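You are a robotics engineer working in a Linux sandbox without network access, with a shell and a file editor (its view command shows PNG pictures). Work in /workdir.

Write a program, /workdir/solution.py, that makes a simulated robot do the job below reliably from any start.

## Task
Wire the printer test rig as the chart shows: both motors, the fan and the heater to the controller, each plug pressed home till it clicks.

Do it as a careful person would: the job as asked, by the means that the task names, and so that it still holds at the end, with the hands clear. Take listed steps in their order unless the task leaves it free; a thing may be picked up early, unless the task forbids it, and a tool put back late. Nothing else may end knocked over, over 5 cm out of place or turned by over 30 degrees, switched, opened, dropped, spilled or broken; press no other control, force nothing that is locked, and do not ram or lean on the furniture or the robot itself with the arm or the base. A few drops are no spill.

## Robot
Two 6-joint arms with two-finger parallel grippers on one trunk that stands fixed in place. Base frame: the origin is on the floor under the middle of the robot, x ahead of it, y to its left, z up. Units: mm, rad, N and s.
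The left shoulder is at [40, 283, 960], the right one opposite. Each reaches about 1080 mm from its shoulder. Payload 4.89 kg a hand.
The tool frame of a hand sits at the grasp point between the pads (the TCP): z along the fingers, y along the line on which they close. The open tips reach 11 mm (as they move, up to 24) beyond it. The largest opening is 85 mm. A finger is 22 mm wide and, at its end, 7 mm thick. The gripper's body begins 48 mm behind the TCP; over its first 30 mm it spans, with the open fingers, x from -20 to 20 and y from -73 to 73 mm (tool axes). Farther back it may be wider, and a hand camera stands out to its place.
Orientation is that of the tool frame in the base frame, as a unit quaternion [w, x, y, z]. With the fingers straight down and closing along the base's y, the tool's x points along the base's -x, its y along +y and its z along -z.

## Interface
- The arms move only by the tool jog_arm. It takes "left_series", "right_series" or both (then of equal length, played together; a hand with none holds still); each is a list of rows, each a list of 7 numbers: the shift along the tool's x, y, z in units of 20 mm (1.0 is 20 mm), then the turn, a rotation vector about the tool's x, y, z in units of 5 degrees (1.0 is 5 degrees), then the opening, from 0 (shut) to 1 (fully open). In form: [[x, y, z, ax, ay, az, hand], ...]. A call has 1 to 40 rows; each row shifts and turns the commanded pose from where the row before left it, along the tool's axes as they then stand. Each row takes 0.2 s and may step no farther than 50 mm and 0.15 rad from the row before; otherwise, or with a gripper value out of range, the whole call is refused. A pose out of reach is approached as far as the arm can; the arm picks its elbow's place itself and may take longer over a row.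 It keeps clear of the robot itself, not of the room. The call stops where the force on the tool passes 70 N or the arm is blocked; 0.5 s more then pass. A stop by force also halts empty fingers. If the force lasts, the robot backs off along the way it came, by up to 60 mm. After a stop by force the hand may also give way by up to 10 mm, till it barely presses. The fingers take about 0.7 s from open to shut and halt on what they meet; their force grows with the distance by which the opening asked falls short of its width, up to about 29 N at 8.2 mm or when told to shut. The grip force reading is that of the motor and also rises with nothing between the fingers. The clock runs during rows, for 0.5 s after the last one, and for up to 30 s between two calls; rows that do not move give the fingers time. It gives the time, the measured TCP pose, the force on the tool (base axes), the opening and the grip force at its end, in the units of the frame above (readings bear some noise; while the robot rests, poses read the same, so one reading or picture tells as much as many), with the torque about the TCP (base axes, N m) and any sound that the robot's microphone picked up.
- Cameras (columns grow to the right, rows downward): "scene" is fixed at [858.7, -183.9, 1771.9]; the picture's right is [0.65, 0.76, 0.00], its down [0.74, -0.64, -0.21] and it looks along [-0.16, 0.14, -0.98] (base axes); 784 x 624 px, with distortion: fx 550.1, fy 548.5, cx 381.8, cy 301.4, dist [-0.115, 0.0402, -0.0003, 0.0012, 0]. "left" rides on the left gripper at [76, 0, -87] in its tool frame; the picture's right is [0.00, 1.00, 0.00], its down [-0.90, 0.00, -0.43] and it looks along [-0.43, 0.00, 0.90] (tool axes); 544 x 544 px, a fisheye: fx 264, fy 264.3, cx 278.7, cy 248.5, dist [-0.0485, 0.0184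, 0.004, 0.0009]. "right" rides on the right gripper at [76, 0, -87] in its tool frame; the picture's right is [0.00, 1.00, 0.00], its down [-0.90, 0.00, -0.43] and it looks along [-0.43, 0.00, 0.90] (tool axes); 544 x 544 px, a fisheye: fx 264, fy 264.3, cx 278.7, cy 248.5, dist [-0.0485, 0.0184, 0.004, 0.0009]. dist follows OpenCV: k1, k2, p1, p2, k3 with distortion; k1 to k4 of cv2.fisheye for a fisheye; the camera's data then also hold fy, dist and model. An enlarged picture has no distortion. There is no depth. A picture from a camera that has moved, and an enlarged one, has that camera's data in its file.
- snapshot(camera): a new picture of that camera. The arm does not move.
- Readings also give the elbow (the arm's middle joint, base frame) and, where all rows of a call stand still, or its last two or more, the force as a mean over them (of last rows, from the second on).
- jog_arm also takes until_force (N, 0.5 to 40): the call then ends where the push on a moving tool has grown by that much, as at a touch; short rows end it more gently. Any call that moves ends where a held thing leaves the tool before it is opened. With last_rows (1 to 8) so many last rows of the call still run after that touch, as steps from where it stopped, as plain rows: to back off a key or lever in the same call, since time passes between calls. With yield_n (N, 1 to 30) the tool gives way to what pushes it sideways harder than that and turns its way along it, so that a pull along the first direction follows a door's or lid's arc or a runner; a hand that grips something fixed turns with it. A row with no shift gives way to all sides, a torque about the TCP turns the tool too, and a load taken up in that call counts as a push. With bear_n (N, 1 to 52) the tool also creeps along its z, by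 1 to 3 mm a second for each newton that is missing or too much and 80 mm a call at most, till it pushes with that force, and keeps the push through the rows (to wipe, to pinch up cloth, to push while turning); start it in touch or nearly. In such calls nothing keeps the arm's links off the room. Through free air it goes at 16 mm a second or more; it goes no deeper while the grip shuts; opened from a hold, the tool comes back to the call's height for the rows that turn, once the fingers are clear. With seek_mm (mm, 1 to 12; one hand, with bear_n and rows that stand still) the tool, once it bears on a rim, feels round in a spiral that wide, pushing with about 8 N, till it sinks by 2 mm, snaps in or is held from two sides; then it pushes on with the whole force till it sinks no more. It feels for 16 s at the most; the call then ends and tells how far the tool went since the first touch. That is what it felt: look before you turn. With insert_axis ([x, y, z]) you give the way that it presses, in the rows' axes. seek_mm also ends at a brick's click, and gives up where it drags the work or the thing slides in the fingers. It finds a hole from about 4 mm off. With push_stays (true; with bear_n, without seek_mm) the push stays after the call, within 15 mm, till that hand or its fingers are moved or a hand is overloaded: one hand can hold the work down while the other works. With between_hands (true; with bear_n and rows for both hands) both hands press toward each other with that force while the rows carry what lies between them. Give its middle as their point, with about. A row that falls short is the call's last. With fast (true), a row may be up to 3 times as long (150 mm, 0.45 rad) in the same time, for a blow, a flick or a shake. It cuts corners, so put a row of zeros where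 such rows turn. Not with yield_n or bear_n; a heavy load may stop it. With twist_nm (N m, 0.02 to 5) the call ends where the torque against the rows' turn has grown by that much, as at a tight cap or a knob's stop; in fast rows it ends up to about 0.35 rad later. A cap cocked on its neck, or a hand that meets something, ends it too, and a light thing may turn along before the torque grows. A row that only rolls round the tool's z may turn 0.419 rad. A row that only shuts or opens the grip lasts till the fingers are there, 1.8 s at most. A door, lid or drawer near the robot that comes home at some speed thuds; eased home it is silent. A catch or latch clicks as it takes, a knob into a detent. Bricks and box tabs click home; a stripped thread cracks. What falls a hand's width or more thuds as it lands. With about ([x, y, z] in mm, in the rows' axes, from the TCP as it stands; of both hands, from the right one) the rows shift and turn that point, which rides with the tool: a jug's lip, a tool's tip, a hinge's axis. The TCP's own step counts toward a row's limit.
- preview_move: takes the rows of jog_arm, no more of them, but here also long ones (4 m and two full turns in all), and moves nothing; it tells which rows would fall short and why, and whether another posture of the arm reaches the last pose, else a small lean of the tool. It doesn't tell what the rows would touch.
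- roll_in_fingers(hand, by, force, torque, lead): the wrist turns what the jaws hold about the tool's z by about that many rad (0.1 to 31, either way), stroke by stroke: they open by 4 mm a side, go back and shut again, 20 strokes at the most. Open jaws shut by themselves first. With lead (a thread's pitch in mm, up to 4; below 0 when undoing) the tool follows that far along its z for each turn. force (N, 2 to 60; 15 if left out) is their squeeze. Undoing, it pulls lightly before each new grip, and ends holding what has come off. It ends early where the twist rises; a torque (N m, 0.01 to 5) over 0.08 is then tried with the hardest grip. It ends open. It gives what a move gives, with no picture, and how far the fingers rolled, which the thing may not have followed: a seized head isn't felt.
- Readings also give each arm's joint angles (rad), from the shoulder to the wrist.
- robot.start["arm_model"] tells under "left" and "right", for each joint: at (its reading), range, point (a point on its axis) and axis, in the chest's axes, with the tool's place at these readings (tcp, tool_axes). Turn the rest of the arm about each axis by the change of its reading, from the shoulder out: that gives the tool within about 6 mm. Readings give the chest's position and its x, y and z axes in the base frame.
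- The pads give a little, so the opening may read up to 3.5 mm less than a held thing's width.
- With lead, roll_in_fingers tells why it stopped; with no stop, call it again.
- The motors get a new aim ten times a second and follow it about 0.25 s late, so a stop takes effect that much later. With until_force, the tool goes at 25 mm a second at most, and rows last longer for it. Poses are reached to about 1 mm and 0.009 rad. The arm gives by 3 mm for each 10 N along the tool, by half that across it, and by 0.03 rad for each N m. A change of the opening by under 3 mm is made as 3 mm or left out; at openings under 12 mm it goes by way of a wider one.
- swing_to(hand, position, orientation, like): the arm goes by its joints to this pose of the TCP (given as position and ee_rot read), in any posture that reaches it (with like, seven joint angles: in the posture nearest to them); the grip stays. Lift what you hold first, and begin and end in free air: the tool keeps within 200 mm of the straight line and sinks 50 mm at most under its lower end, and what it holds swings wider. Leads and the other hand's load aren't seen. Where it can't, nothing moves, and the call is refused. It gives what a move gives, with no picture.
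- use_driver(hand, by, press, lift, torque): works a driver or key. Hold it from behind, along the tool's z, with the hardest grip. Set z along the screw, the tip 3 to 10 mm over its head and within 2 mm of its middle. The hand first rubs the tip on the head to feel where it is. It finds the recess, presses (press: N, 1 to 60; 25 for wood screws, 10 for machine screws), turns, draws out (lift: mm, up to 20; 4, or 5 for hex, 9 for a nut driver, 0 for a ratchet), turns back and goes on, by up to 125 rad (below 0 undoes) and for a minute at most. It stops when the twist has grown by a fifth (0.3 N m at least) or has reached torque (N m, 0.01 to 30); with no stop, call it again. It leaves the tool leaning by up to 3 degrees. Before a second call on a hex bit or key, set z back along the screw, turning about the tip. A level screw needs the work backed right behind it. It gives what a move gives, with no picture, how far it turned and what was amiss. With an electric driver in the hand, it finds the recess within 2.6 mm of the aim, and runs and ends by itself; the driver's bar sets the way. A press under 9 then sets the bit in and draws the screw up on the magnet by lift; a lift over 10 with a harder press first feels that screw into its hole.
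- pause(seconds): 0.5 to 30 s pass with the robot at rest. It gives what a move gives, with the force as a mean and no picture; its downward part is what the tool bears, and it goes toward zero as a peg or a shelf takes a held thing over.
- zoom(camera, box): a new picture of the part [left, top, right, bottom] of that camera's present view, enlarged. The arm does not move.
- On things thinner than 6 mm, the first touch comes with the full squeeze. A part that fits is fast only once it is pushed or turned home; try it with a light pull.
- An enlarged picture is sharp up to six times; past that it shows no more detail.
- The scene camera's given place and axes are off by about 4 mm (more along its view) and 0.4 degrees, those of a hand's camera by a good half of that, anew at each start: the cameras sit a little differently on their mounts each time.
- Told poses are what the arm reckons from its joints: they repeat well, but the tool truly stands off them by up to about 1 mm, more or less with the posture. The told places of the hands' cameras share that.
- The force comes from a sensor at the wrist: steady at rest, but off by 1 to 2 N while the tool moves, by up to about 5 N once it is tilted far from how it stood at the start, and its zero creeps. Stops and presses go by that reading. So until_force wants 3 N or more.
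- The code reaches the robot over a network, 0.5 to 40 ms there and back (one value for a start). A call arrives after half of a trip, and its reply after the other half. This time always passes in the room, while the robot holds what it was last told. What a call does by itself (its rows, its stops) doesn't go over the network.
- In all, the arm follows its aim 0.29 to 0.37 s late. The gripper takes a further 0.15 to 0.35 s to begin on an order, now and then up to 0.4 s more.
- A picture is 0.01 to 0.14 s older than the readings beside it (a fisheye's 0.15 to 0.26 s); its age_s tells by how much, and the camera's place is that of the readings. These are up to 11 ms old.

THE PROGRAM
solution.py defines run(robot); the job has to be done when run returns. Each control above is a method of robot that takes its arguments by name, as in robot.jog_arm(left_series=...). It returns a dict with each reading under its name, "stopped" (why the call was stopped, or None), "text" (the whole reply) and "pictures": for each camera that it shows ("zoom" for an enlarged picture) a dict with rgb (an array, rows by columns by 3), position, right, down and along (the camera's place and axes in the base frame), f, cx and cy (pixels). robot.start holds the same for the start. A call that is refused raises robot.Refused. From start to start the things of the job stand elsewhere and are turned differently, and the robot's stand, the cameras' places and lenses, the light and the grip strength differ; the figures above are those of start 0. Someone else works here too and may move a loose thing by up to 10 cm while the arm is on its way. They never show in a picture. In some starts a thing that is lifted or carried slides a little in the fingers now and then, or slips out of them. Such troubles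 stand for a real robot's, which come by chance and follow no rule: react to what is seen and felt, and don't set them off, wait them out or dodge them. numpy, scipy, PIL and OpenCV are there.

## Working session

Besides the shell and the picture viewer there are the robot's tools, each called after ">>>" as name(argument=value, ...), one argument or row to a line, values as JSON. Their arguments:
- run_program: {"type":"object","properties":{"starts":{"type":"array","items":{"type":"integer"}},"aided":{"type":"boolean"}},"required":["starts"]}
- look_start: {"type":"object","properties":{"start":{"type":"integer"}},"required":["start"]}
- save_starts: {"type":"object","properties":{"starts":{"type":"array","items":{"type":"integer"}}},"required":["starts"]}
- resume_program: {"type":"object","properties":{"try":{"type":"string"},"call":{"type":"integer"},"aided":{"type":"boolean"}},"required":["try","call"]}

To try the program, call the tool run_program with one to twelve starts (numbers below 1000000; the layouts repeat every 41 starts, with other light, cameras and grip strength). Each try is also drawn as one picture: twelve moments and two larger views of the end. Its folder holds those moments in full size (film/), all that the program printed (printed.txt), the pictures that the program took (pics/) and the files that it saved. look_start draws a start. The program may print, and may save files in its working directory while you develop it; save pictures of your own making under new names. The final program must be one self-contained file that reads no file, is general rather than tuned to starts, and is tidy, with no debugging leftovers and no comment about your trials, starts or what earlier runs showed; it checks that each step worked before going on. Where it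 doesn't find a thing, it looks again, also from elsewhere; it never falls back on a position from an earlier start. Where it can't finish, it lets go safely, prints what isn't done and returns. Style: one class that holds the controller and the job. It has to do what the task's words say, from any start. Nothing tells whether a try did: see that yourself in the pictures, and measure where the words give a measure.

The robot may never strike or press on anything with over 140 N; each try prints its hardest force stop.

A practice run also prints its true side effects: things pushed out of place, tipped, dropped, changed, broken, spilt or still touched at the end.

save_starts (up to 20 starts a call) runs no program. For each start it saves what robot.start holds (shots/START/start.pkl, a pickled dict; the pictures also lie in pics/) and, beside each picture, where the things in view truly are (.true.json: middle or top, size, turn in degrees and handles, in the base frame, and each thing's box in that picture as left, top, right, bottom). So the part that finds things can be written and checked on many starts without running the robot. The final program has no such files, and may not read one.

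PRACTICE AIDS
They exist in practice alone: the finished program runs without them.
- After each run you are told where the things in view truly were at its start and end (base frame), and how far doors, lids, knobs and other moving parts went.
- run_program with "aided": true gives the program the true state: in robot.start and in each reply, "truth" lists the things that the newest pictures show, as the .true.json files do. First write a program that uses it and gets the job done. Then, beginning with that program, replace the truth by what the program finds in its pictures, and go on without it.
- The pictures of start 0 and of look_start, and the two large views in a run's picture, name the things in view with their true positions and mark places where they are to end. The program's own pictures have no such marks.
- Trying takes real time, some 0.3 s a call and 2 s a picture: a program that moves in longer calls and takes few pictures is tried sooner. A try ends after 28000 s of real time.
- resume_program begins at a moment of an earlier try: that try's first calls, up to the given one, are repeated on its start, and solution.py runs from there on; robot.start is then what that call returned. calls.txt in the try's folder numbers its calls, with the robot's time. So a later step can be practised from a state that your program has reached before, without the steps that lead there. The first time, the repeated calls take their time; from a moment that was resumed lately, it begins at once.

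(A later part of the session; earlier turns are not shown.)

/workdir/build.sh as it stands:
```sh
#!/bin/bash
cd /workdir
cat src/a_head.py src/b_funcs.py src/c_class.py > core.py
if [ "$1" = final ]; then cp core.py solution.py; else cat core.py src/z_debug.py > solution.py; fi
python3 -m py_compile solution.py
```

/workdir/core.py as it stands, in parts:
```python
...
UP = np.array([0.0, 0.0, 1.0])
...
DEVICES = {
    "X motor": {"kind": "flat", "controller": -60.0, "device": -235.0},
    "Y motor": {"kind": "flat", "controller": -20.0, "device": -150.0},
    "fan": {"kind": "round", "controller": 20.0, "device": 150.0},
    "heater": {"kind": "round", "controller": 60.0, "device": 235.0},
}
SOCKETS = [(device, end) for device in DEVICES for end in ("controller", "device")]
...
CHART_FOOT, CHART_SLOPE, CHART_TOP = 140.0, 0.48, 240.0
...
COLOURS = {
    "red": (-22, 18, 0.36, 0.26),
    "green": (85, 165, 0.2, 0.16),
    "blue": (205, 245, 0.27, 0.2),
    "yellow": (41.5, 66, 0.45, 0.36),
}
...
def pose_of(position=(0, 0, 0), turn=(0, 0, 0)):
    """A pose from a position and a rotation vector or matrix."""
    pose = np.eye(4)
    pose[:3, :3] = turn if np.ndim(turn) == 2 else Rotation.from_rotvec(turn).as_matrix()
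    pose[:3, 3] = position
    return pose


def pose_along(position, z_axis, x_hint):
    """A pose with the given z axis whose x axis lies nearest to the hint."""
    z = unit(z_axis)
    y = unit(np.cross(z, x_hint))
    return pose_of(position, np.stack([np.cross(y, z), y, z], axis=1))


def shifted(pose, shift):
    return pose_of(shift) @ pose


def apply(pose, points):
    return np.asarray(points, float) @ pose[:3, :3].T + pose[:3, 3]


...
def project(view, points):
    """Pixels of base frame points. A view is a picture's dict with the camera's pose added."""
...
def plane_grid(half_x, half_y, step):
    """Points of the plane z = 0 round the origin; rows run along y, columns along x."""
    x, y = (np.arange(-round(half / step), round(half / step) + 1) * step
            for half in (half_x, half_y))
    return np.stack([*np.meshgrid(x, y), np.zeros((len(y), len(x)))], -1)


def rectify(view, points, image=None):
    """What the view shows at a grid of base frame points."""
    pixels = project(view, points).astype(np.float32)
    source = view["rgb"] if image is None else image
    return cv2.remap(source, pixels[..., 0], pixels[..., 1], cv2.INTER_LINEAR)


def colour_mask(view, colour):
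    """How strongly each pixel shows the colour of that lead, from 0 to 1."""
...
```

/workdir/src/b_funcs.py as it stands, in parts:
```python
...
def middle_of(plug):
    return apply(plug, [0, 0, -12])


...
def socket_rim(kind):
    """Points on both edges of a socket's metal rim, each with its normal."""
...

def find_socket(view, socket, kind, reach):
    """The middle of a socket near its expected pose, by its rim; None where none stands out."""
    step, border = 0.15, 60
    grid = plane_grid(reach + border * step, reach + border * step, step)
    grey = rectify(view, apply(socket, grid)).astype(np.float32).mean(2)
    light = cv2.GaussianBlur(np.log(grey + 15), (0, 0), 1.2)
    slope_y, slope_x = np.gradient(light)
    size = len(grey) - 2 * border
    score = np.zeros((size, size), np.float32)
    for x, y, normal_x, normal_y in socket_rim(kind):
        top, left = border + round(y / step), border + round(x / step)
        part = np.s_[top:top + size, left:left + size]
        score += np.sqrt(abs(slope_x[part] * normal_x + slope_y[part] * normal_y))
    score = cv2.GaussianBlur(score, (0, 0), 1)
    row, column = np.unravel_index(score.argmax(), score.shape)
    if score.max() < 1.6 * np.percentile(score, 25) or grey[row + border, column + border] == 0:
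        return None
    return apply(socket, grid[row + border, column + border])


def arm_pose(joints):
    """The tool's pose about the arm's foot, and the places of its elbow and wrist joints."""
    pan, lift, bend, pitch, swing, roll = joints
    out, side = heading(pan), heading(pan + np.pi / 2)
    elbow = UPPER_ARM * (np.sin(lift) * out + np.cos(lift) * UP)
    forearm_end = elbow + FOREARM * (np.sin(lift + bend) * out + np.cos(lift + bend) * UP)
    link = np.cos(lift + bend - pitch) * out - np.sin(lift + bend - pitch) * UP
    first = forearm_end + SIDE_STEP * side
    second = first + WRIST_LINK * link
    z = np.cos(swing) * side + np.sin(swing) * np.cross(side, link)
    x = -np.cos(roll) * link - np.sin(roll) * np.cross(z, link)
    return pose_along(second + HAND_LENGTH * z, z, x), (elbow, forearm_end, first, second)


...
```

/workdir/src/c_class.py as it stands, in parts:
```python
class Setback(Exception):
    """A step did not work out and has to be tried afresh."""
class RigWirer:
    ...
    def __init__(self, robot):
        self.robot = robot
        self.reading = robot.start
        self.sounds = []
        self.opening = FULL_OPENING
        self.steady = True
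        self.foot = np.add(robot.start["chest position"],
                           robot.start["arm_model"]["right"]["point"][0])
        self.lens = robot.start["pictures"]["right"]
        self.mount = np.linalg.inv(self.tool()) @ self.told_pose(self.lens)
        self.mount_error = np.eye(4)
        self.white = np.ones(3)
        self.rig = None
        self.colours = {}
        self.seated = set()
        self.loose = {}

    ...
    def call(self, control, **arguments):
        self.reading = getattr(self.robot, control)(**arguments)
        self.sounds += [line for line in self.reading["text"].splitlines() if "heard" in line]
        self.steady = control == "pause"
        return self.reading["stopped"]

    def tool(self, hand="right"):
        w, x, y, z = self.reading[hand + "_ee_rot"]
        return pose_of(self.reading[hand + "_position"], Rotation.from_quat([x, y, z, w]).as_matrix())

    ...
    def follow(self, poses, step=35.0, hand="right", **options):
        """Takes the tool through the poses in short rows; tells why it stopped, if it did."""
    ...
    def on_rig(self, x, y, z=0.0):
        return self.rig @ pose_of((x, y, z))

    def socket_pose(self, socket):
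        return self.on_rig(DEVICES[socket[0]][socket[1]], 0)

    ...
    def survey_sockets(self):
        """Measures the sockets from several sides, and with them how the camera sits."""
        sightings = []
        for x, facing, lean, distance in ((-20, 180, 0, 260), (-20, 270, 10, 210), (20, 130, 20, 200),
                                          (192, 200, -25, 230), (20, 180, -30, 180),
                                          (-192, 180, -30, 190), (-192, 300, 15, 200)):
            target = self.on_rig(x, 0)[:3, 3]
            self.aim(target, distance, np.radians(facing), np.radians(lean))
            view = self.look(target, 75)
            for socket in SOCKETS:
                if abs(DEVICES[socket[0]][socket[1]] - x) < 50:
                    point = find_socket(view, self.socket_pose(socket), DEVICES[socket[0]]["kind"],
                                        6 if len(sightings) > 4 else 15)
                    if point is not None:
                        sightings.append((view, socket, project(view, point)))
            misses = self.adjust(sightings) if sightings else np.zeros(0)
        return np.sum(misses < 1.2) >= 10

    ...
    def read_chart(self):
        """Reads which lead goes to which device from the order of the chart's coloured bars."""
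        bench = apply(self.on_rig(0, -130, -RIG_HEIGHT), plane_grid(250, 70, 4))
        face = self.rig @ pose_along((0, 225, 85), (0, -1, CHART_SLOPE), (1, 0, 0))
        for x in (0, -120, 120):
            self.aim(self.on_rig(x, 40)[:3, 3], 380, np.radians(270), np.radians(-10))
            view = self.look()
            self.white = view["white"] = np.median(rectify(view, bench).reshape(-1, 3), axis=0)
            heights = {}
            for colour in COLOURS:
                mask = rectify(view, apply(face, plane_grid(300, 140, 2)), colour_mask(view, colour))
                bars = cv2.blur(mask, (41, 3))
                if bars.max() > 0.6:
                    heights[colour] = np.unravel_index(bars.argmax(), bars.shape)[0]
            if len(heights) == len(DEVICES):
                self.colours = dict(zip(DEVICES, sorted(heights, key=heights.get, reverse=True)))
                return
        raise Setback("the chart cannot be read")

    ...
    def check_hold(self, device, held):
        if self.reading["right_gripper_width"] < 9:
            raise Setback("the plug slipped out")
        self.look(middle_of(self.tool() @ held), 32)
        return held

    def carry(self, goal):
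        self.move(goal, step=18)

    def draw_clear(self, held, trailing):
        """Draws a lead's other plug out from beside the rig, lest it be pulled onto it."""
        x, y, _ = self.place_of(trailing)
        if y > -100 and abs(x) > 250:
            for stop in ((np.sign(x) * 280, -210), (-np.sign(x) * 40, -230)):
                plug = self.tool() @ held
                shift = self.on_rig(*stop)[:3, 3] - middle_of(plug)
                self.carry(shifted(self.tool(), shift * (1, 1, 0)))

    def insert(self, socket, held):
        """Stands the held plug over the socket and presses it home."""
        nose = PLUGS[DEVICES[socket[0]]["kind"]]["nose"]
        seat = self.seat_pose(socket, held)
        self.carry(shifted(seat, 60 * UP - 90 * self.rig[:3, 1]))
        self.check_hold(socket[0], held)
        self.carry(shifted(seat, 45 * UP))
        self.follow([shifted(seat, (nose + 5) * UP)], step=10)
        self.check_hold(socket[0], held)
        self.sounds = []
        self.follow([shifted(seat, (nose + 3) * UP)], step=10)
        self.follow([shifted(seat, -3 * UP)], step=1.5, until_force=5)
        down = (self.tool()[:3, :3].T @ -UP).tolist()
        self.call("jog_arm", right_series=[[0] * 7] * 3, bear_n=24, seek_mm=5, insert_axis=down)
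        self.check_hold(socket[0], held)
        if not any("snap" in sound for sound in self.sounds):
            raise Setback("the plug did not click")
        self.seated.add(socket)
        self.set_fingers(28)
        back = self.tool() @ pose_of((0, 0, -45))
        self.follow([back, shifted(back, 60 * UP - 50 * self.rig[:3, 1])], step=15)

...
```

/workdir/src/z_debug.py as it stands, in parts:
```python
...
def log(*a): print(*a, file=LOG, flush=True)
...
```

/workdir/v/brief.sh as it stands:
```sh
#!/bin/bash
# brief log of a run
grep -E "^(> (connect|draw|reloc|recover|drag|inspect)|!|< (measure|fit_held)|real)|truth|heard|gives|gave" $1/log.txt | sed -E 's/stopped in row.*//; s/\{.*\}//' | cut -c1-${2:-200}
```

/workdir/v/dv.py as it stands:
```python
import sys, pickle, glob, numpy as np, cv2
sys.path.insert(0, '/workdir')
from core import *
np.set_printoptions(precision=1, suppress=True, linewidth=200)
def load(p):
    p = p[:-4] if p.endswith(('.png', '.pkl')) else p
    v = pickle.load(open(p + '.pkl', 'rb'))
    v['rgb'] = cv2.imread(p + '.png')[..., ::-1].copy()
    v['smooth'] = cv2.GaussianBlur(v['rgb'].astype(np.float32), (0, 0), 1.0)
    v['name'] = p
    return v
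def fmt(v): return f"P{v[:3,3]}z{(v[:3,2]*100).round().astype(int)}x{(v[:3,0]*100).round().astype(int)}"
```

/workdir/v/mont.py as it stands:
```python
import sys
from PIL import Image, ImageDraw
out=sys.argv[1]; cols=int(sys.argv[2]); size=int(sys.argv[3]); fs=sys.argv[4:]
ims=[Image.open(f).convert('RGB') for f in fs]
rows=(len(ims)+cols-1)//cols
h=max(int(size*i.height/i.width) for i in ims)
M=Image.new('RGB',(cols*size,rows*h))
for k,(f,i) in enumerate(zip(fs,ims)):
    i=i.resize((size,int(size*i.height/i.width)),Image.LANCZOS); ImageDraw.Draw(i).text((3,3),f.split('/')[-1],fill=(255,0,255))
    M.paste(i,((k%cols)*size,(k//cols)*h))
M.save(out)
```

View /tmp/m.png

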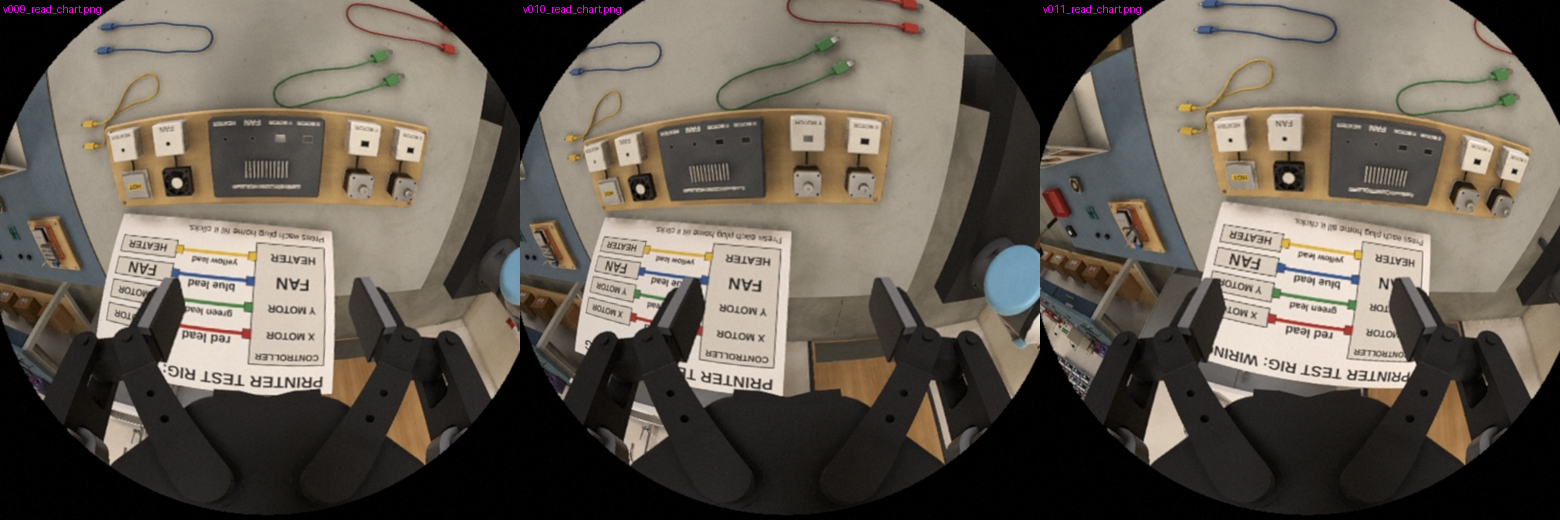

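```bash
cd /workdir && v/brief.sh runs/009_start3 | head -40; grep -E "fit_plug|plan_grasp|pic" runs/009_start3/log.txt | sed -n '18,50p' | cut -c1-150;  python3 v/mont.py /tmp/m.png 4 390 runs/009_start3/d/v01[0-9]*.png runs/009_start3/d/v02[01]*.png
```

```text
> connect [Y motor,controller] #50
< measure P[256.4 113.4 747.5]z[-100   -9    0]x[  0   0 100]
< measure P[260.6  69.7 747.5]z[-100   -9    0]x[  0   0 100]
      truth in tool green plug [-21.7   0.6  48. ] -22.0 90 [271.0, 71.0, 747.0]
      truth in tool green plug [ 0.7  0.3 26.6] 87.0 90 [271.0, 71.0, 798.0]
> draw_clear P[ 7.4  0.  33.9]z[71  0 71]x[ 71   0 -71] P[256.5 113.2 747.1]z[-100   -9    0]x[  0   0 100] #74
      truth in tool green plug [-0.4  0.2 27.1] 1.0 1 [611.0, -8.0, 851.0]
      truth in tool green plug [-0.3  0.1 26.8] 1.0 1 [610.0, 81.0, 808.0]
    86 t137.3 P[590.1  81.6 807.6]z[ 75  -1 -67]x[-66   2 -75] F [0.  0.1 3.2] w 16.0  the right tool went since the first touch: [-1.1, 0.1, -10.2] heard: snap 
      truth in tool green plug [-0.8  0.7 25.9] -1.0 1 [610.0, 82.0, 791.0]
> connect [X motor,controller] #90
! connect Setback('no loose plug of that lead can be gripped')
> connect [X motor,controller] #122
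! connect Setback('no loose plug of that lead can be gripped')
> connect [Y motor,device] #148
< measure P[547.4 -37.3 747.2]z[   8 -100    0]x[  0   0 100]
      truth in tool green plug [-21.4  -0.9  48.6] 18.0 90 [547.0, -27.0, 747.0]
      truth in tool green plug [-0.3 -0.2 26.2] 19.0 90 [547.0, -27.0, 797.0]
      truth in tool green plug [-0.3  0.3 26.4] 0.0 1 [481.0, -8.0, 851.0]
      truth in tool green plug [-0.9  0.4 26.7] -1.0 1 [481.0, 82.0, 808.0]
    176 t292.6 P[459.4  82.4 807.6]z[ 74  -2 -67]x[-67   0 -74] F [ 1.3 -0.9  3. ] w 16.0  the right tool went since the first touch: [-1.5, 0.0, -11.2] heard: snap 
      truth in tool green plug [-0.7  0.2 25.7] -1.0 2 [479.0, 82.0, 791.0]
> connect [X motor,device] #180
! connect Setback('no loose plug of that lead can be gripped')
> connect [X motor,device] #212
! connect Setback('no loose plug of that lead can be gripped')
> connect [fan,controller] #229
< measure P[ 908.6 -143.7  746.2]z[98 19  0]x[  0   0 100]
      truth in tool blue plug [-28.2   0.9  42.8] -164.0 90 [897.0, -146.0, 746.0]
      truth in tool blue plug [-3.5  0.7 27.2] 100.0 90 [898.0, -146.0, 796.0]
> draw_clear P[ 2.6  0.  35.4]z[57  0 82]x[ 82   0 -57] P[ 915.6 -188.2  747.1]z[98 17  0]x[  0   0 100] #248
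      truth in tool blue plug [-4.7  0.8 27. ] -91.0 6 [650.0, -7.0, 852.0]
      truth in tool green plug [ 5.1 39.7 40. ] -1.0 0 [610.0, 82.0, 791.0]
      truth in tool blue plug [-4.8  0.7 27.5] -91.0 5 [649.0, 83.0, 807.0]
    258 t429.0 P[650.4  61.8 806.1]z[ -2  69 -72]x[  1 -72 -69] F [ 2.3 -0.9 -0.9] w 14.1  the right tool went since the first touch: [-0.2, -1.7, -12.1] heard: snap 
      truth in tool green plug [-4.3 39.9 25.6] -1.0 0 [610.0, 82.0, 791.0]
      truth in tool blue plug [-4.8 -0.1 24.2] -93.0 2 [650.0, 82.0, 792.0]
> connect [fan,device] #262
< measure P[ 864.  -136.9  746.1]z[ 66 -75   0]x[  0   0 100]
      truth in tool blue plug [-29.4   0.1  43.9] -139.0 90 [856.0, -128.0, 746.0]
    pic v018_connect
    pic v019_measure
    pic v020_measure
< fit_plug [P[256.4 113.4 747.5]z[-100   -9    0]x[  0   0 100],0.86]
> plan_grasp Y motor P[256.4 113.4 747.5]z[-100   -9    0]x[  0   0 100] [Y motor,controller] #59
    pic v021_measure
    pic v022_measure
< fit_plug [P[260.6  69.7 747.5]z[-100   -9    0]x[  0   0 100],0.99]
> plan_grasp Y motor P[260.6  69.7 747.5]z[-100   -9    0]x[  0   0 100] [Y motor,controller] #65
< plan_grasp [P[289.8  72.4 766.2]z[-71  -7 -71]x[-70  -6  71],P[ 7.4  0.  33.9]z[71  0 71]x[ 71   0 -71]]
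    pic v023_take
< fit_plug [P[261.   69.6 747.5]z[-100   -9    0]x[  0   0 100],0.95]
    pic v024_check_hold
    pic v025_check_hold
    pic v026_check_hold
    pic v027_check_hold
    pic v028_connect
    pic v029_connect
    pic v030_measure
    pic v031_measure
< fit_plug [P[ 346.8 -143.6  747.6]z[-28  96   0]x[  0   0 100],0.32]
< fit_plug [P[ 346.  -144.6  749.1]z[-41  91  11]x[22 -2 98],0.31]
< fit_plug [P[ 348.6 -143.1  752.1]z[-28  96   6]x[-60 -22  77],0.30]
< fit_plug [P[ 345.3 -144.   746.7]z[-45  89  -9]x[15 18 97],0.31]
< fit_plug [P[ 347.9 -149.   742.4]z[-25  44 -86]x[-21  85  49],0.41]
< fit_plug [P[ 347.7 -143.1  748.6]z[-28  96   4]x[-17  -9  98],0.31]
< fit_plug [P[ 346.6 -147.4  747. ]z[-44  69 -58]x[-4 63 78],0.35]
< fit_plug [P[ 356.5 -144.3  754. ]z[ 8 87 49]x[ 61 -43  67],0.20]
< fit_plug [P[ 348.1 -147.1  756.9]z[-31  72  62]x[  5 -64  76],0.29]
< fit_plug [P[ 349.3 -145.8  756.7]z[-23  73  64]x[ 86 -15  48],0.28]
    pic v032_measure
    pic v033_measure
    pic v034_connect
```

View /tmp/m.png

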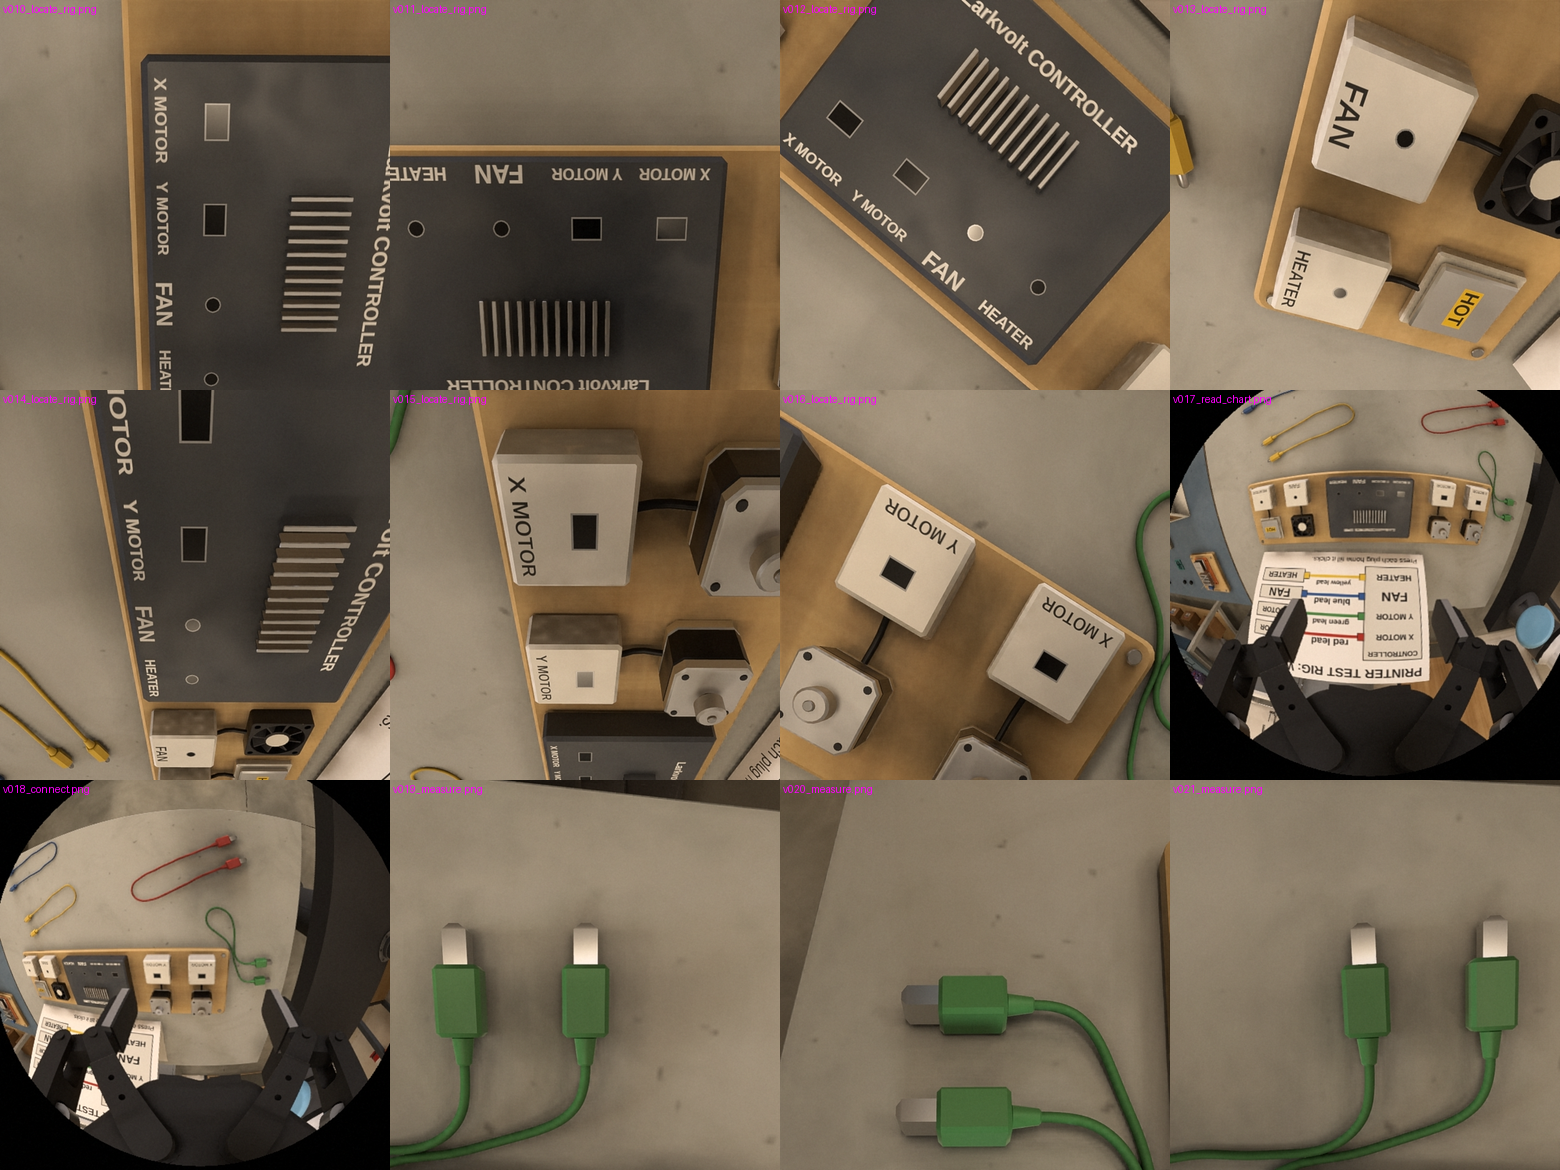

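```bash
cd /workdir && grep -E "adjust|find_rig" runs/009_start3/log.txt | cut -c1-220;  python3 v/mont.py /tmp/m.png 4 390 runs/009_start3/d/v00[2-3]*.png runs/009_start3/d/v02[89]*.png runs/009_start3/d/v03[0-3]*.png; grep -A14 "> draw_clear" runs/009_start3/log.txt | head -16 | cut -c1-150
```

```text
< find_rig [0.91,P[637.5  62.5 780. ]z[  0   0 100]x[100   0   0]]
    adjust P[633.6  57.  783.8]z[  0   0 100]x[100   3   0] [ 0.  -0.4  1.1] [ 0.3 -0.   0.1] [0.2 1.  0.6]
    adjust P[633.5  56.1 781.7]z[  0   0 100]x[100   1   0] [ 0.1  0.1 -0.8] [ 0.3 -0.2 -0.1] [0.3 0.6 1.7 0.5 0.6 4.5]
    adjust P[634.6  56.  779.6]z[  0   0 100]x[100   2   0] [-0.9 -1.9  4.5] [-0.8  0.2  0.1] [0.4 1.2 0.6 1.2 0.2 5.4 1.1 0.8 1.5]
    adjust P[634.7  55.4 785.4]z[  0   0 100]x[100   0   0] [-1.2 -1.6 -0.4] [-2.6 -0.4  5.7] [1.5 1.9 1.4 0.7 0.2 5.8 0.9 1.4 1.8 0.5 0.7]
    adjust P[634.8  55.8 781.3]z[  0   0 100]x[100   0   0] [-1.3 -1.6  6.4] [ 1.1 -1.4 10.3] [0.4 1.4 0.9 1.3 0.1 6.3 0.9 1.  0.9 4.2 2.2 2.3 1.4 0.6]
    adjust P[634.8  55.9 780. ]z[  0   0 100]x[100   0   0] [-0.9 -1.8  7.4] [ 1.6 -0.5  5.2] [0.3 1.2 1.1 1.  0.3 6.5 0.8 1.3 1.1 4.8 2.7 1.5 1.6 1.3 2.9 3. ]
    adjust P[635.1  56.1 780.7]z[  0   0 100]x[100   0   0] [-0.6 -2.4 10. ] [ 1.4 -0.2  3. ] [0.3 1.3 1.4 1.  0.8 7.7 1.7 0.9 0.3 4.9 2.  1.7 1.4 0.6 2.7 3.9 3.  4. ]
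< find_rig [0.86,P[632.5  72.5 780. ]z[  0   0 100]x[100   0   0]]
    adjust P[630.   81.8 781.8]z[  0   0 100]x[100   0   0] [-0.1 -0.3  0.6] [ 0.1 -0.  -0. ] [0.1 0.1 0.1]
    adjust P[629.7  82.  782.5]z[  0   0 100]x[100   0   0] [ 0.1 -0.3  0.2] [0.1 0.1 0. ] [0.1 0.1 0.  0.  0.  0. ]
    adjust P[630.   81.6 780.7]z[  0   0 100]x[100  -1   0] [-0.1 -1.3  1.7] [-0.6 -0.3  0.4] [0.2 0.1 0.1 0.  0.  0.1 0.1 0.1 0.1]
    adjust P[629.9  81.7 780.2]z[  0   0 100]x[100   0   0] [-0.  -1.4  2.1] [-0.5 -0.1 -0.9] [0.2 0.1 0.  0.1 0.  0.1 0.1 0.1 0.2 0.1 0.1]
    adjust P[629.9  81.7 780.1]z[  0   0 100]x[100   0   0] [-0.1 -1.3  2.3] [-0.2  0.2 -0.9] [0.2 0.1 0.  0.1 0.  0.1 0.1 0.1 0.2 0.1 0.1 0.2 0.1 0. ]
    adjust P[629.9  81.7 780.1]z[  0   0 100]x[100   0   0] [-0.  -1.4  2.3] [-0.4  0.2 -1.3] [0.2 0.2 0.  0.1 0.  0.1 0.  0.1 0.1 0.1 0.2 0.3 0.  0.  0.3 0.2]
    adjust P[629.9  81.7 780.1]z[  0   0 100]x[100   0   0] [-0.  -1.5  2.3] [-0.5  0.2 -1.5] [0.2 0.2 0.1 0.1 0.  0.1 0.  0.  0.1 0.1 0.2 0.3 0.  0.  0.3 0.2 0.1 0. ]
> draw_clear P[ 7.4  0.  33.9]z[71  0 71]x[ 71   0 -71] P[256.5 113.2 747.1]z[-100   -9    0]x[  0   0 100] #74
    75 t116.6 P[ 367.1 -126.9  815.9]z[-70  -7 -71]x[-70  -7  71] F [-0.3 -0.4 -0.1] w 16.0 
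    76 t121.3 P[ 687.3 -147.7  814.5]z[-70  -7 -71]x[-70  -7  71] F [-0.6 -0.6  0.7] w 16.0 
> insert [Y motor,controller] P[ 7.4  0.  33.9]z[71  0 71]x[ 71   0 -71] #76
    77 t125.8 P[591.5  -8.2 870. ]z[ 71   0 -71]x[-71   0 -71] F [ 0.3 -1.   0.1] w 16.0 
> check_hold Y motor P[ 7.4  0.  33.9]z[71  0 71]x[ 71   0 -71] #77
    pic v025_check_hold
      truth in tool green plug [-0.4  0.2 27.1] 1.0 1 [611.0, -8.0, 851.0]
< check_hold P[ 7.4  0.  33.9]z[71  0 71]x[ 71   0 -71]
    80 t128.8 P[591.7  82.5 854.7]z[ 71   0 -70]x[-70   1 -71] F [ 0.3 -0.3  0.2] w 16.0 
    81 t130.1 P[590.7  81.1 826.9]z[ 70  -1 -71]x[-71   0 -70] F [-0.3 -0.3  0.7] w 16.0 
> check_hold Y motor P[ 7.4  0.  33.9]z[71  0 71]x[ 71   0 -71] #81
    pic v026_check_hold
      truth in tool green plug [-0.3  0.1 26.8] 1.0 1 [610.0, 81.0, 808.0]
< check_hold P[ 7.4  0.  33.9]z[71  0 71]x[ 71   0 -71]
--
```

View /tmp/m.png

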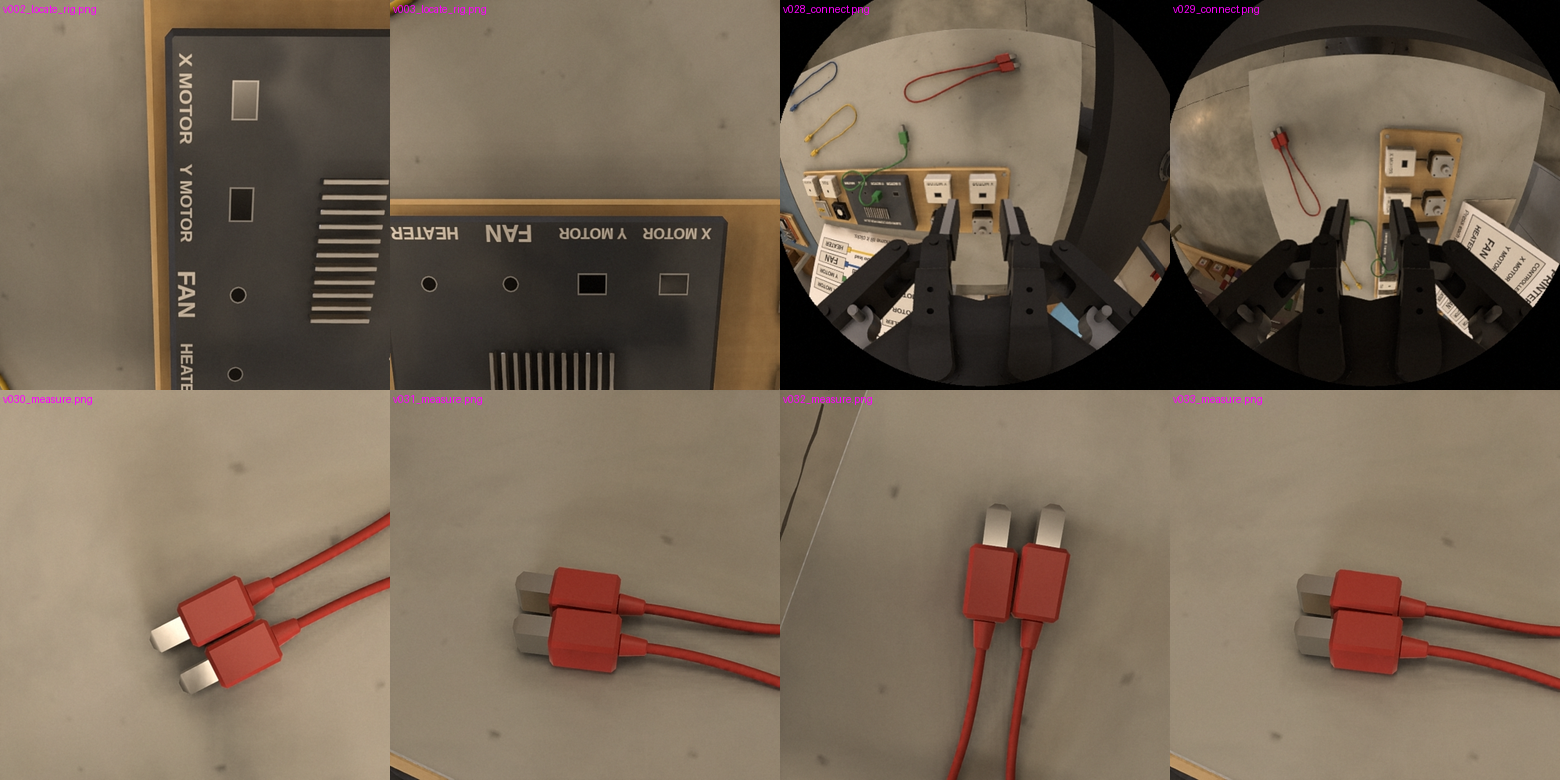

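```bash
cd /workdir && grep -n "until_force\": 5\|until_force=5\|until_force.*5" runs/009_start0/calls.txt | cut -c1-200 | head; sed -n 50,56p runs/009_start0/calls.txt | cut -c1-200; cp solution.py /tmp/sol_keep.py; cat core.py > solution.py; cat >> solution.py <<'E'

def run(robot):
    np.set_printoptions(precision=1, suppress=True, linewidth=200)
    r = robot.start
    w,x,y,z = r["right_ee_rot"]
    R = Rotation.from_quat([x,y,z,w]).as_matrix()
    d = R.T @ -UP
    z0 = r["right_position"][2]
    for i in range(26):
        r = robot.jog_arm(right_series=[[*(d/20).tolist(),0,0,0,0]])
        w,x,y,z = r["right_ee_rot"]
        print(i+1, np.array(r["right_position"]), np.array(r["right_contact_force"]), (Rotation.from_quat([x,y,z,w]).as_matrix()[:,2]*100).round(1), r["right_gripper_width"], r["right_grasp_force"], [l for l in r["text"].splitlines() if "heard" in l])
        if r["right_contact_force"][2] > 32: break
E
```

```text
50 73.3 s pause
51 73.3 s zoom
52 74.3 s jog_arm
53 76.4 s jog_arm
54 80.0 s jog_arm
55 81.0 s pause
56 81.0 s zoom
```

>>> resume_program(
  try="009_start0",
  call=52,
  aided=true,
)

```text
start 0: the program ran to its end; ended at 97 s after 26 calls; force stops 0; side effects: rig green lead b is still touched; picture: runs/010_start0/film.png
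truly, at the start (base frame, mm): red lead middle [513.0, -173.0, 743.0]; red plug middle [400.0, -163.0, 747.0], turned -17.0 degrees; red plug middle [413.0, -121.0, 747.0], turned -8.0 degrees; green lead middle [443.0, -4.0, 743.0]; green plug middle [344.0, -58.0, 747.0], turned 16.0 degrees; green plug middle [330.0, -16.0, 747.0], turned -179.0 degrees; blue lead middle [909.0, -168.0, 742.0]; blue plug middle [1019.0, -149.0, 746.0], turned 159.0 degrees; blue plug middle [1003.0, -108.0, 746.0], turned -154.0 degrees; yellow lead middle [920.0, -49.0, 742.0]; yellow plug middle [1027.0, -19.0, 746.0], turned -137.0 degrees; yellow plug middle [1007.0, 20.0, 746.0], turned -159.0 degrees; wiring chart middle [617.0, 342.0, 873.0], turned 4.0 degrees
truly, at the end (base frame, mm): red lead middle [513.0, -173.0, 743.0]; red plug middle [400.0, -163.0, 747.0], turned -17.0 degrees; red plug middle [413.0, -121.0, 747.0], turned -8.0 degrees; green lead middle [646.0, -5.0, 771.0]; green plug middle [494.0, -48.0, 747.0], turned 102.0 degrees; green plug middle [660.0, 82.0, 790.0], turned 0.0 degrees; blue lead middle [909.0, -168.0, 742.0]; blue plug middle [1019.0, -149.0, 746.0], turned 159.0 degrees; blue plug middle [1003.0, -108.0, 746.0], turned -154.0 degrees; yellow lead middle [920.0, -49.0, 742.0]; yellow plug middle [1027.0, -19.0, 746.0], turned -137.0 degrees; yellow plug middle [1007.0, 20.0, 746.0], turned -159.0 degrees; wiring chart middle [617.0, 342.0, 873.0], turned 4.0 degrees
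1 [644.1  81.9 824.6] [-0.5  1.5  0.3] [ 56.7  -0.4 -82.4] 15.9 28.7 []
2 [643.9  81.8 823.5] [-0.5  1.3  0.2] [ 56.7  -0.4 -82.4] 15.9 28.6 []
3 [643.6  82.  822.6] [-0.6  1.6  0. ] [ 56.7  -0.4 -82.4] 15.9 28.2 []
4 [643.9  81.9 821.7] [-0.7  1.6  0.1] [ 56.7  -0.4 -82.4] 15.9 29.0 []
5 [644.   81.6 821. ] [0.2 1.1 1. ] [ 56.9  -0.4 -82.2] 15.9 29.0 []
6 [643.9  81.7 820.9] [ 1.4 -0.4  2.2] [ 57.2  -0.7 -82. ] 15.9 28.8 []
7 [643.9  81.8 820.5] [ 1.4 -0.5  3.3] [ 57.2  -0.7 -82. ] 15.9 29.3 []
8 [643.9  81.6 820.2] [ 1.7 -0.6  3.6] [ 57.4  -0.6 -81.9] 15.9 29.3 []
9 [644.1  81.7 819.4] [ 1.6 -1.   3.8] [ 57.4  -0.7 -81.9] 15.9 28.9 []
10 [644.1  81.7 818.9] [ 1.1 -1.1  5.3] [ 57.4  -0.7 -81.9] 15.9 29.0 []
11 [643.9  81.7 817.9] [ 0.8 -1.5  6.5] [ 57.6  -0.7 -81.7] 15.9 28.5 []
12 [644.2  81.8 815.9] [ 0.9 -1.   3.9] [ 57.4  -0.7 -81.9] 15.9 28.9 []
13 [644.2  81.8 815.7] [ 0.6 -1.1  5.2] [ 57.4  -0.7 -81.9] 15.9 28.7 []
14 [643.9  81.7 815.3] [ 0.5 -1.3  7.1] [ 57.4  -0.7 -81.9] 15.9 29.0 []
15 [643.9  81.8 815.2] [ 0.8 -1.6  7.4] [ 57.4  -0.7 -81.9] 15.9 28.3 []
16 [643.8  81.8 814.8] [ 0.2 -1.6  8.7] [ 57.6  -0.7 -81.7] 15.9 28.7 []
17 [643.7  81.7 814.3] [ 2.1  0.  10.6] [ 57.9  -0.6 -81.5] 15.9 28.6 []
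18 [643.7  81.9 813.8] [ 0.3 -1.9 12.2] [ 57.9  -0.7 -81.5] 15.9 28.7 []
19 [644.   81.8 814. ] [ 1.7 -0.5 13. ] [ 58.1  -0.6 -81.4] 15.9 28.3 []
20 [644.   81.9 813.5] [ 0.  -2.2 14.4] [ 58.1  -0.8 -81.4] 15.9 28.7 []
21 [643.9  81.7 813.4] [ 1.2 -0.9 14.6] [ 58.3  -0.6 -81.3] 15.9 28.7 []
22 [643.7  81.8 809.4] [ 0.5 -1.4 10.4] [ 57.7  -0.7 -81.6] 15.9 29.1 ['heard: snap']
23 [643.6  81.7 809.4] [ 1.6 -0.3 11.9] [ 58.1  -0.5 -81.4] 15.9 28.6 []
24 [643.5  81.7 809.3] [ 1.6 -0.7 13.1] [ 58.3  -0.3 -81.3] 15.9 28.9 []
25 [643.5  81.7 809.3] [ 1. -1. 15.] [ 58.3  -0.6 -81.3] 15.9 28.8 []
26 [643.4  81.7 809.3] [ 0.8 -1.2 16.9] [ 58.3  -0.6 -81.3] 15.9 28.7 []
```

>>> resume_program(
  try="009_start0",
  call=244,
  aided=true,
)

```text
start 0: the program ran to its end; ended at 379 s after 26 calls; force stops 0; side effects: rig yellow lead b is still touched; rig blue lead is still touched; picture: runs/011_start0/film.png
truly, at the start (base frame, mm): red lead middle [513.0, -173.0, 743.0]; red plug middle [400.0, -163.0, 747.0], turned -17.0 degrees; red plug middle [413.0, -121.0, 747.0], turned -8.0 degrees; green lead middle [443.0, -4.0, 743.0]; green plug middle [344.0, -58.0, 747.0], turned 16.0 degrees; green plug middle [330.0, -16.0, 747.0], turned -179.0 degrees; blue lead middle [909.0, -168.0, 742.0]; blue plug middle [1019.0, -149.0, 746.0], turned 159.0 degrees; blue plug middle [1003.0, -108.0, 746.0], turned -154.0 degrees; yellow lead middle [920.0, -49.0, 742.0]; yellow plug middle [1027.0, -19.0, 746.0], turned -137.0 degrees; yellow plug middle [1007.0, 20.0, 746.0], turned -159.0 degrees; wiring chart middle [617.0, 342.0, 873.0], turned 4.0 degrees
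truly, at the end (base frame, mm): red lead middle [550.0, 25.0, 831.0]; red plug middle [445.0, 82.0, 791.0], turned -1.0 degrees; red plug middle [620.0, 82.0, 791.0], turned -1.0 degrees; green lead middle [618.0, 34.0, 798.0]; green plug middle [530.0, 82.0, 791.0], turned 0.0 degrees; green plug middle [660.0, 82.0, 790.0], turned 0.0 degrees; blue lead middle [782.0, 65.0, 796.0]; blue plug middle [830.0, 82.0, 792.0], turned -149.0 degrees; blue plug middle [700.0, 82.0, 792.0], turned -92.0 degrees; yellow lead middle [852.0, 44.0, 777.0]; yellow plug middle [1017.0, -12.0, 746.0], turned -109.0 degrees; yellow plug middle [740.0, 82.0, 792.0], turned -91.0 degrees; wiring chart middle [617.0, 342.0, 873.0], turned 4.0 degrees
1 [739.8  63.4 822.3] [ 0.7 -0.6  1.7] [ -0.3  63.9 -77. ] 14.1 28.7 []
2 [739.6  63.1 821.4] [ 0.8 -0.4  1.8] [ -0.3  63.9 -77. ] 14.1 29.0 []
3 [739.6  63.3 820.3] [ 0.8 -0.6  1.4] [ -0.3  63.9 -77. ] 14.1 28.6 []
4 [740.1  63.1 819.9] [ 2.3 -0.1  2.4] [  0.   63.9 -77. ] 14.1 28.7 []
5 [740.2  62.9 818.9] [ 1.5 -0.1  3.7] [ -0.1  64.  -76.9] 14.1 28.9 []
6 [740.1  63.  818.4] [ 2.5 -1.1  5. ] [  0.   63.9 -77. ] 14.1 28.5 []
7 [740.   63.  818.2] [ 2.4 -1.3  5.1] [  0.   63.9 -77. ] 14.1 28.8 []
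8 [740.2  62.9 817.2] [ 2.4 -1.4  6.5] [  0.1  64.  -76.9] 14.1 28.9 []
9 [740.3  63.  816.9] [ 0.4 -3.3  7.9] [ -0.1  64.  -76.9] 14.1 28.4 []
10 [740.   63.1 816.3] [ 1.2 -1.7  8.2] [  0.   64.1 -76.8] 14.1 28.8 []
11 [740.2  63.3 815.9] [-0.4 -3.2  9.3] [ -0.1  64.  -76.9] 14.1 29.0 []
12 [740.3  62.9 815.5] [ 0.5 -1.6 10.7] [ -0.   64.3 -76.6] 14.1 29.1 []
13 [740.5  63.1 815.3] [-0.8 -2.9 11.5] [ -0.4  64.1 -76.8] 14.1 29.1 []
14 [740.4  63.1 815. ] [ 0.  -1.9 12.6] [  0.   64.4 -76.5] 14.1 28.4 []
15 [740.3  63.1 814.5] [-0.9 -2.7 13.6] [ -0.3  64.4 -76.5] 14.1 28.6 []
16 [740.4  63.2 814.3] [-0.2 -1.8 14.9] [  0.   64.6 -76.3] 14.1 28.4 []
17 [740.4  63.3 813.7] [-0.6 -1.9 16.5] [ -0.1  64.8 -76.2] 14.1 28.4 []
18 [740.3  63.3 810.2] [ 0.9 -1.3 10.9] [ -0.1  64.5 -76.4] 14.1 28.9 ['heard: snap']
19 [740.3  63.2 810.2] [ 0.1 -1.9 12.8] [ -0.1  64.8 -76.2] 14.1 29.7 []
20 [740.3  63.2 810.2] [-0.5 -1.9 14.6] [ -0.1  64.8 -76.2] 14.1 28.8 []
21 [740.4  63.2 810.2] [-2.7 -4.3 17.3] [ -0.4  64.8 -76.2] 14.1 29.1 []
22 [740.4  63.2 810.1] [-3.2 -4.3 19. ] [ -0.3  64.9 -76.1] 14.1 28.7 []
23 [740.4  63.1 810. ] [-2.  -2.7 20.4] [ -0.1  65.1 -75.9] 14.1 29.1 []
24 [740.5  63.1 810. ] [-4.1 -4.7 22.7] [ -0.2  65.2 -75.8] 14.1 28.8 []
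25 [740.6  63.2 809.9] [-4.9 -4.9 24.1] [ -0.4  65.4 -75.7] 14.1 28.5 []
26 [740.5  63.2 808.4] [-3.1 -2.6 23.4] [ -0.1  65.4 -75.7] 14.1 28.3 []
```

```bash
cd /workdir && python3 - <<'E'
b=open('src/b_funcs.py').read()
i=b.index('def find_socket('); j=b.index('def arm_pose')
b=b[:i]+'''def find_sockets(view, sockets, reach):
    """How far some sockets, given as (pose, kind), lie off together; None where no rim stands out."""
    step, border = 0.15, 60
    grid = plane_grid(reach + border * step, reach + border * step, step)
    size = len(grid) - 2 * border
    total = np.zeros((size, size), np.float32)
    for pose, kind in sockets:
        grey = rectify(view, apply(pose, grid)).astype(np.float32).mean(2)
        slope_y, slope_x = np.gradient(cv2.GaussianBlur(np.log(grey + 15), (0, 0), 1.2))
        score = np.zeros_like(total)
        for x, y, normal_x, normal_y in socket_rim(kind):
            top, left = border + round(y / step), border + round(x / step)
            part = np.s_[top:top + size, left:left + size]
            score += np.sqrt(abs(slope_x[part] * normal_x + slope_y[part] * normal_y))
        score = cv2.GaussianBlur(score, (0, 0), 1) * (grey[border:-border, border:-border] > 0)
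        total += score if len(sockets) == 1 else cv2.dilate(score, np.ones((15, 15)))
    row, column = np.unravel_index(total.argmax(), total.shape)
    if total.max() <= 1.6 * np.percentile(total, 25):
        return None
    return grid[row + border, column + border]


def find_bar(mask):
    """The middle and slope of the longest thin, nearly level stripe in a mask; None for none."""
    _, labels, stats, _ = cv2.connectedComponentsWithStats((mask > 0.4).astype(np.uint8))
    for label in np.argsort(-stats[1:, cv2.CC_STAT_WIDTH]) + 1:
        rows, columns = np.nonzero(labels == label)
        if np.ptp(columns) > 30:
            line = np.polyfit(columns, rows, 1)
            if abs(line[0]) < 0.5 and np.std(rows - np.polyval(line, columns)) < 2.5:
                return columns.mean(), rows.mean(), line[0]
    return None


'''+b[j:]
open('src/b_funcs.py','w').write(b)
c=open('src/c_class.py').read()
i=c.index('            for socket in SOCKETS:\n                if abs(DEVICES'); j=c.index('            misses = self.adjust')
c=c[:i]+'''            near = {socket: (self.socket_pose(socket), DEVICES[socket[0]]["kind"]) for socket in SOCKETS
                    if abs(DEVICES[socket[0]][socket[1]] - x) < 50}
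            common = find_sockets(view, near.values(), 8 if len(sightings) > 4 else 30)
            for socket, (pose, kind) in near.items() if common is not None else ():
                offset = find_sockets(view, [(pose @ pose_of(common), kind)], 4)
                if offset is not None:
                    sightings.append((view, socket, project(view, apply(pose, common + offset))))
'''+c[j:]
i=c.index('            heights = {}\n'); j=c.index('        raise Setback("the chart cannot')
c=c[:i]+'''            grid = apply(face, plane_grid(300, 140, 2))
            bars = {colour: find_bar(rectify(view, grid, colour_mask(view, colour))) for colour in COLOURS}
            if all(bars.values()) and np.ptp([bar[0] for bar in bars.values()]) < 25:
                slope = np.median([bar[2] for bar in bars.values()])
                downward = sorted(bars, key=lambda colour: slope * bars[colour][0] - bars[colour][1])
                self.colours = dict(zip(DEVICES, downward))
                return
'''+c[j:]
i=c.index('        self.sounds = []\n        self.follow([shifted(seat, (nose + 3)'); j=c.index('        self.check_hold(socket[0], held)\n        if not any')
c=c[:i]+'''        self.sounds = []
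        self.follow([shifted(seat, -4 * UP)], step=1.5, until_force=7)
        if self.tool()[2, 3] - seat[2, 3] > nose - 2.5:
            down = (self.tool()[:3, :3].T @ -UP).tolist()
            self.call("jog_arm", right_series=[[0] * 7] * 3, bear_n=10, seek_mm=5, insert_axis=down)
        for force in (18, 24):
            if not any("snap" in sound for sound in self.sounds):
                depth = self.tool()[2, 3] - seat[2, 3] + force / 1.8
                self.follow([shifted(self.tool(), -depth * UP)], step=1.2, until_force=force)
'''+c[j:]
c=c.replace('''            for stop in ((np.sign(x) * 280, -210), (-np.sign(x) * 40, -230)):
                plug = self.tool() @ held
                shift = self.on_rig(*stop)[:3, 3] - middle_of(plug)
                self.carry(shifted(self.tool(), shift * (1, 1, 0)))''','''            for stop in ((np.sign(x) * 290, -170, 90), (np.sign(x) * 10, -200, 90)):
                shift = self.on_rig(*stop)[:3, 3] - middle_of(self.tool() @ held)
                self.carry(shifted(self.tool(), shift))''')
open('src/c_class.py','w').write(c)
E
./build.sh; cat > /tmp/t3.py <<'E'
import sys; sys.path.insert(0,'/workdir/v')
from dv import *
import time
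for f in sorted(glob.glob('/workdir/runs/00[89]*/d/*read_chart.png')):
    v=load(f); rig=v['rig']
    bench = apply(rig@pose_of((0,-130,-40)), plane_grid(250, 70, 4))
    v['white']=np.median(rectify(v, bench).reshape(-1, 3), axis=0)
    face = rig @ pose_along((0, 225, 85), (0, -1, CHART_SLOPE), (1, 0, 0))
    grid = apply(face, plane_grid(300, 140, 2))
    print(f[14:], v['white'], {c: np.array(find_bar(rectify(v, grid, colour_mask(v, c))) or [0]).round(2).tolist() for c in COLOURS})
for f in sorted(glob.glob('/workdir/runs/009*/d/v002*.png')):
    v=load(f); rig=v['rig']; t=time.time()
    print(rig[:3,3], find_sockets(v,[(rig@pose_of((x,0,0)),k) for x,k in ((-60,'flat'),(-20,'flat'),(20,'round'))],30), time.time()-t)
E
python3 /tmp/t3.py
```

```text
008_start0/d/v009_read_chart.png [173. 166. 146.] {'red': [121.5, 102.06, 0.03], 'green': [122.21, 79.95, 0.04], 'blue': [121.52, 57.19, 0.05], 'yellow': [122.63, 34.51, 0.05]}
009_start0/d/v009_read_chart.png [174. 167. 147.] {'red': [121.72, 102.07, 0.03], 'green': [122.8, 79.9, 0.04], 'blue': [122.03, 57.33, 0.05], 'yellow': [121.71, 34.17, 0.05]}
009_start10/d/v009_read_chart.png [156. 147. 132.] {'red': [186.88, 101.92, -0.06], 'green': [185.88, 79.71, -0.07], 'blue': [197.15, 56.16, -0.08], 'yellow': [0]}
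009_start10/d/v010_read_chart.png [154. 145. 131.] {'red': [0], 'green': [219.83, 77.43, -0.07], 'blue': [211.75, 55.08, -0.08], 'yellow': [0]}
009_start10/d/v011_read_chart.png [159. 150. 134.] {'red': [199.48, 100.83, -0.05], 'green': [198.8, 78.56, -0.06], 'blue': [197.24, 55.98, -0.07], 'yellow': [197.12, 33.02, -0.08]}
009_start3/d/v017_read_chart.png [155. 139. 117.] {'red': [184.1, 99.14, -0.02], 'green': [183.69, 76.43, -0.02], 'blue': [192.82, 52.94, -0.03], 'yellow': [182.73, 29.57, -0.03]}
009_start8/d/v017_read_chart.png [141. 126. 105.] {'red': [129.6, 96.51, -0.01], 'green': [128.27, 73.28, -0.02], 'blue': [126.57, 49.64, -0.02], 'yellow': [128.82, 25.35, -0.02]}
[685.   82.5 780. ] [-2.9 -0.6  0. ] 0.10235095024108887
[685.  167.5 780. ] [-4.2 13.8  0. ] 0.09697318077087402
[637.5  62.5 780. ] [-7.5 18.8  0. ] 0.09855318069458008
[632.5  62.5 780. ] [-4.2 21.3  0. ] 0.09790229797363281
```

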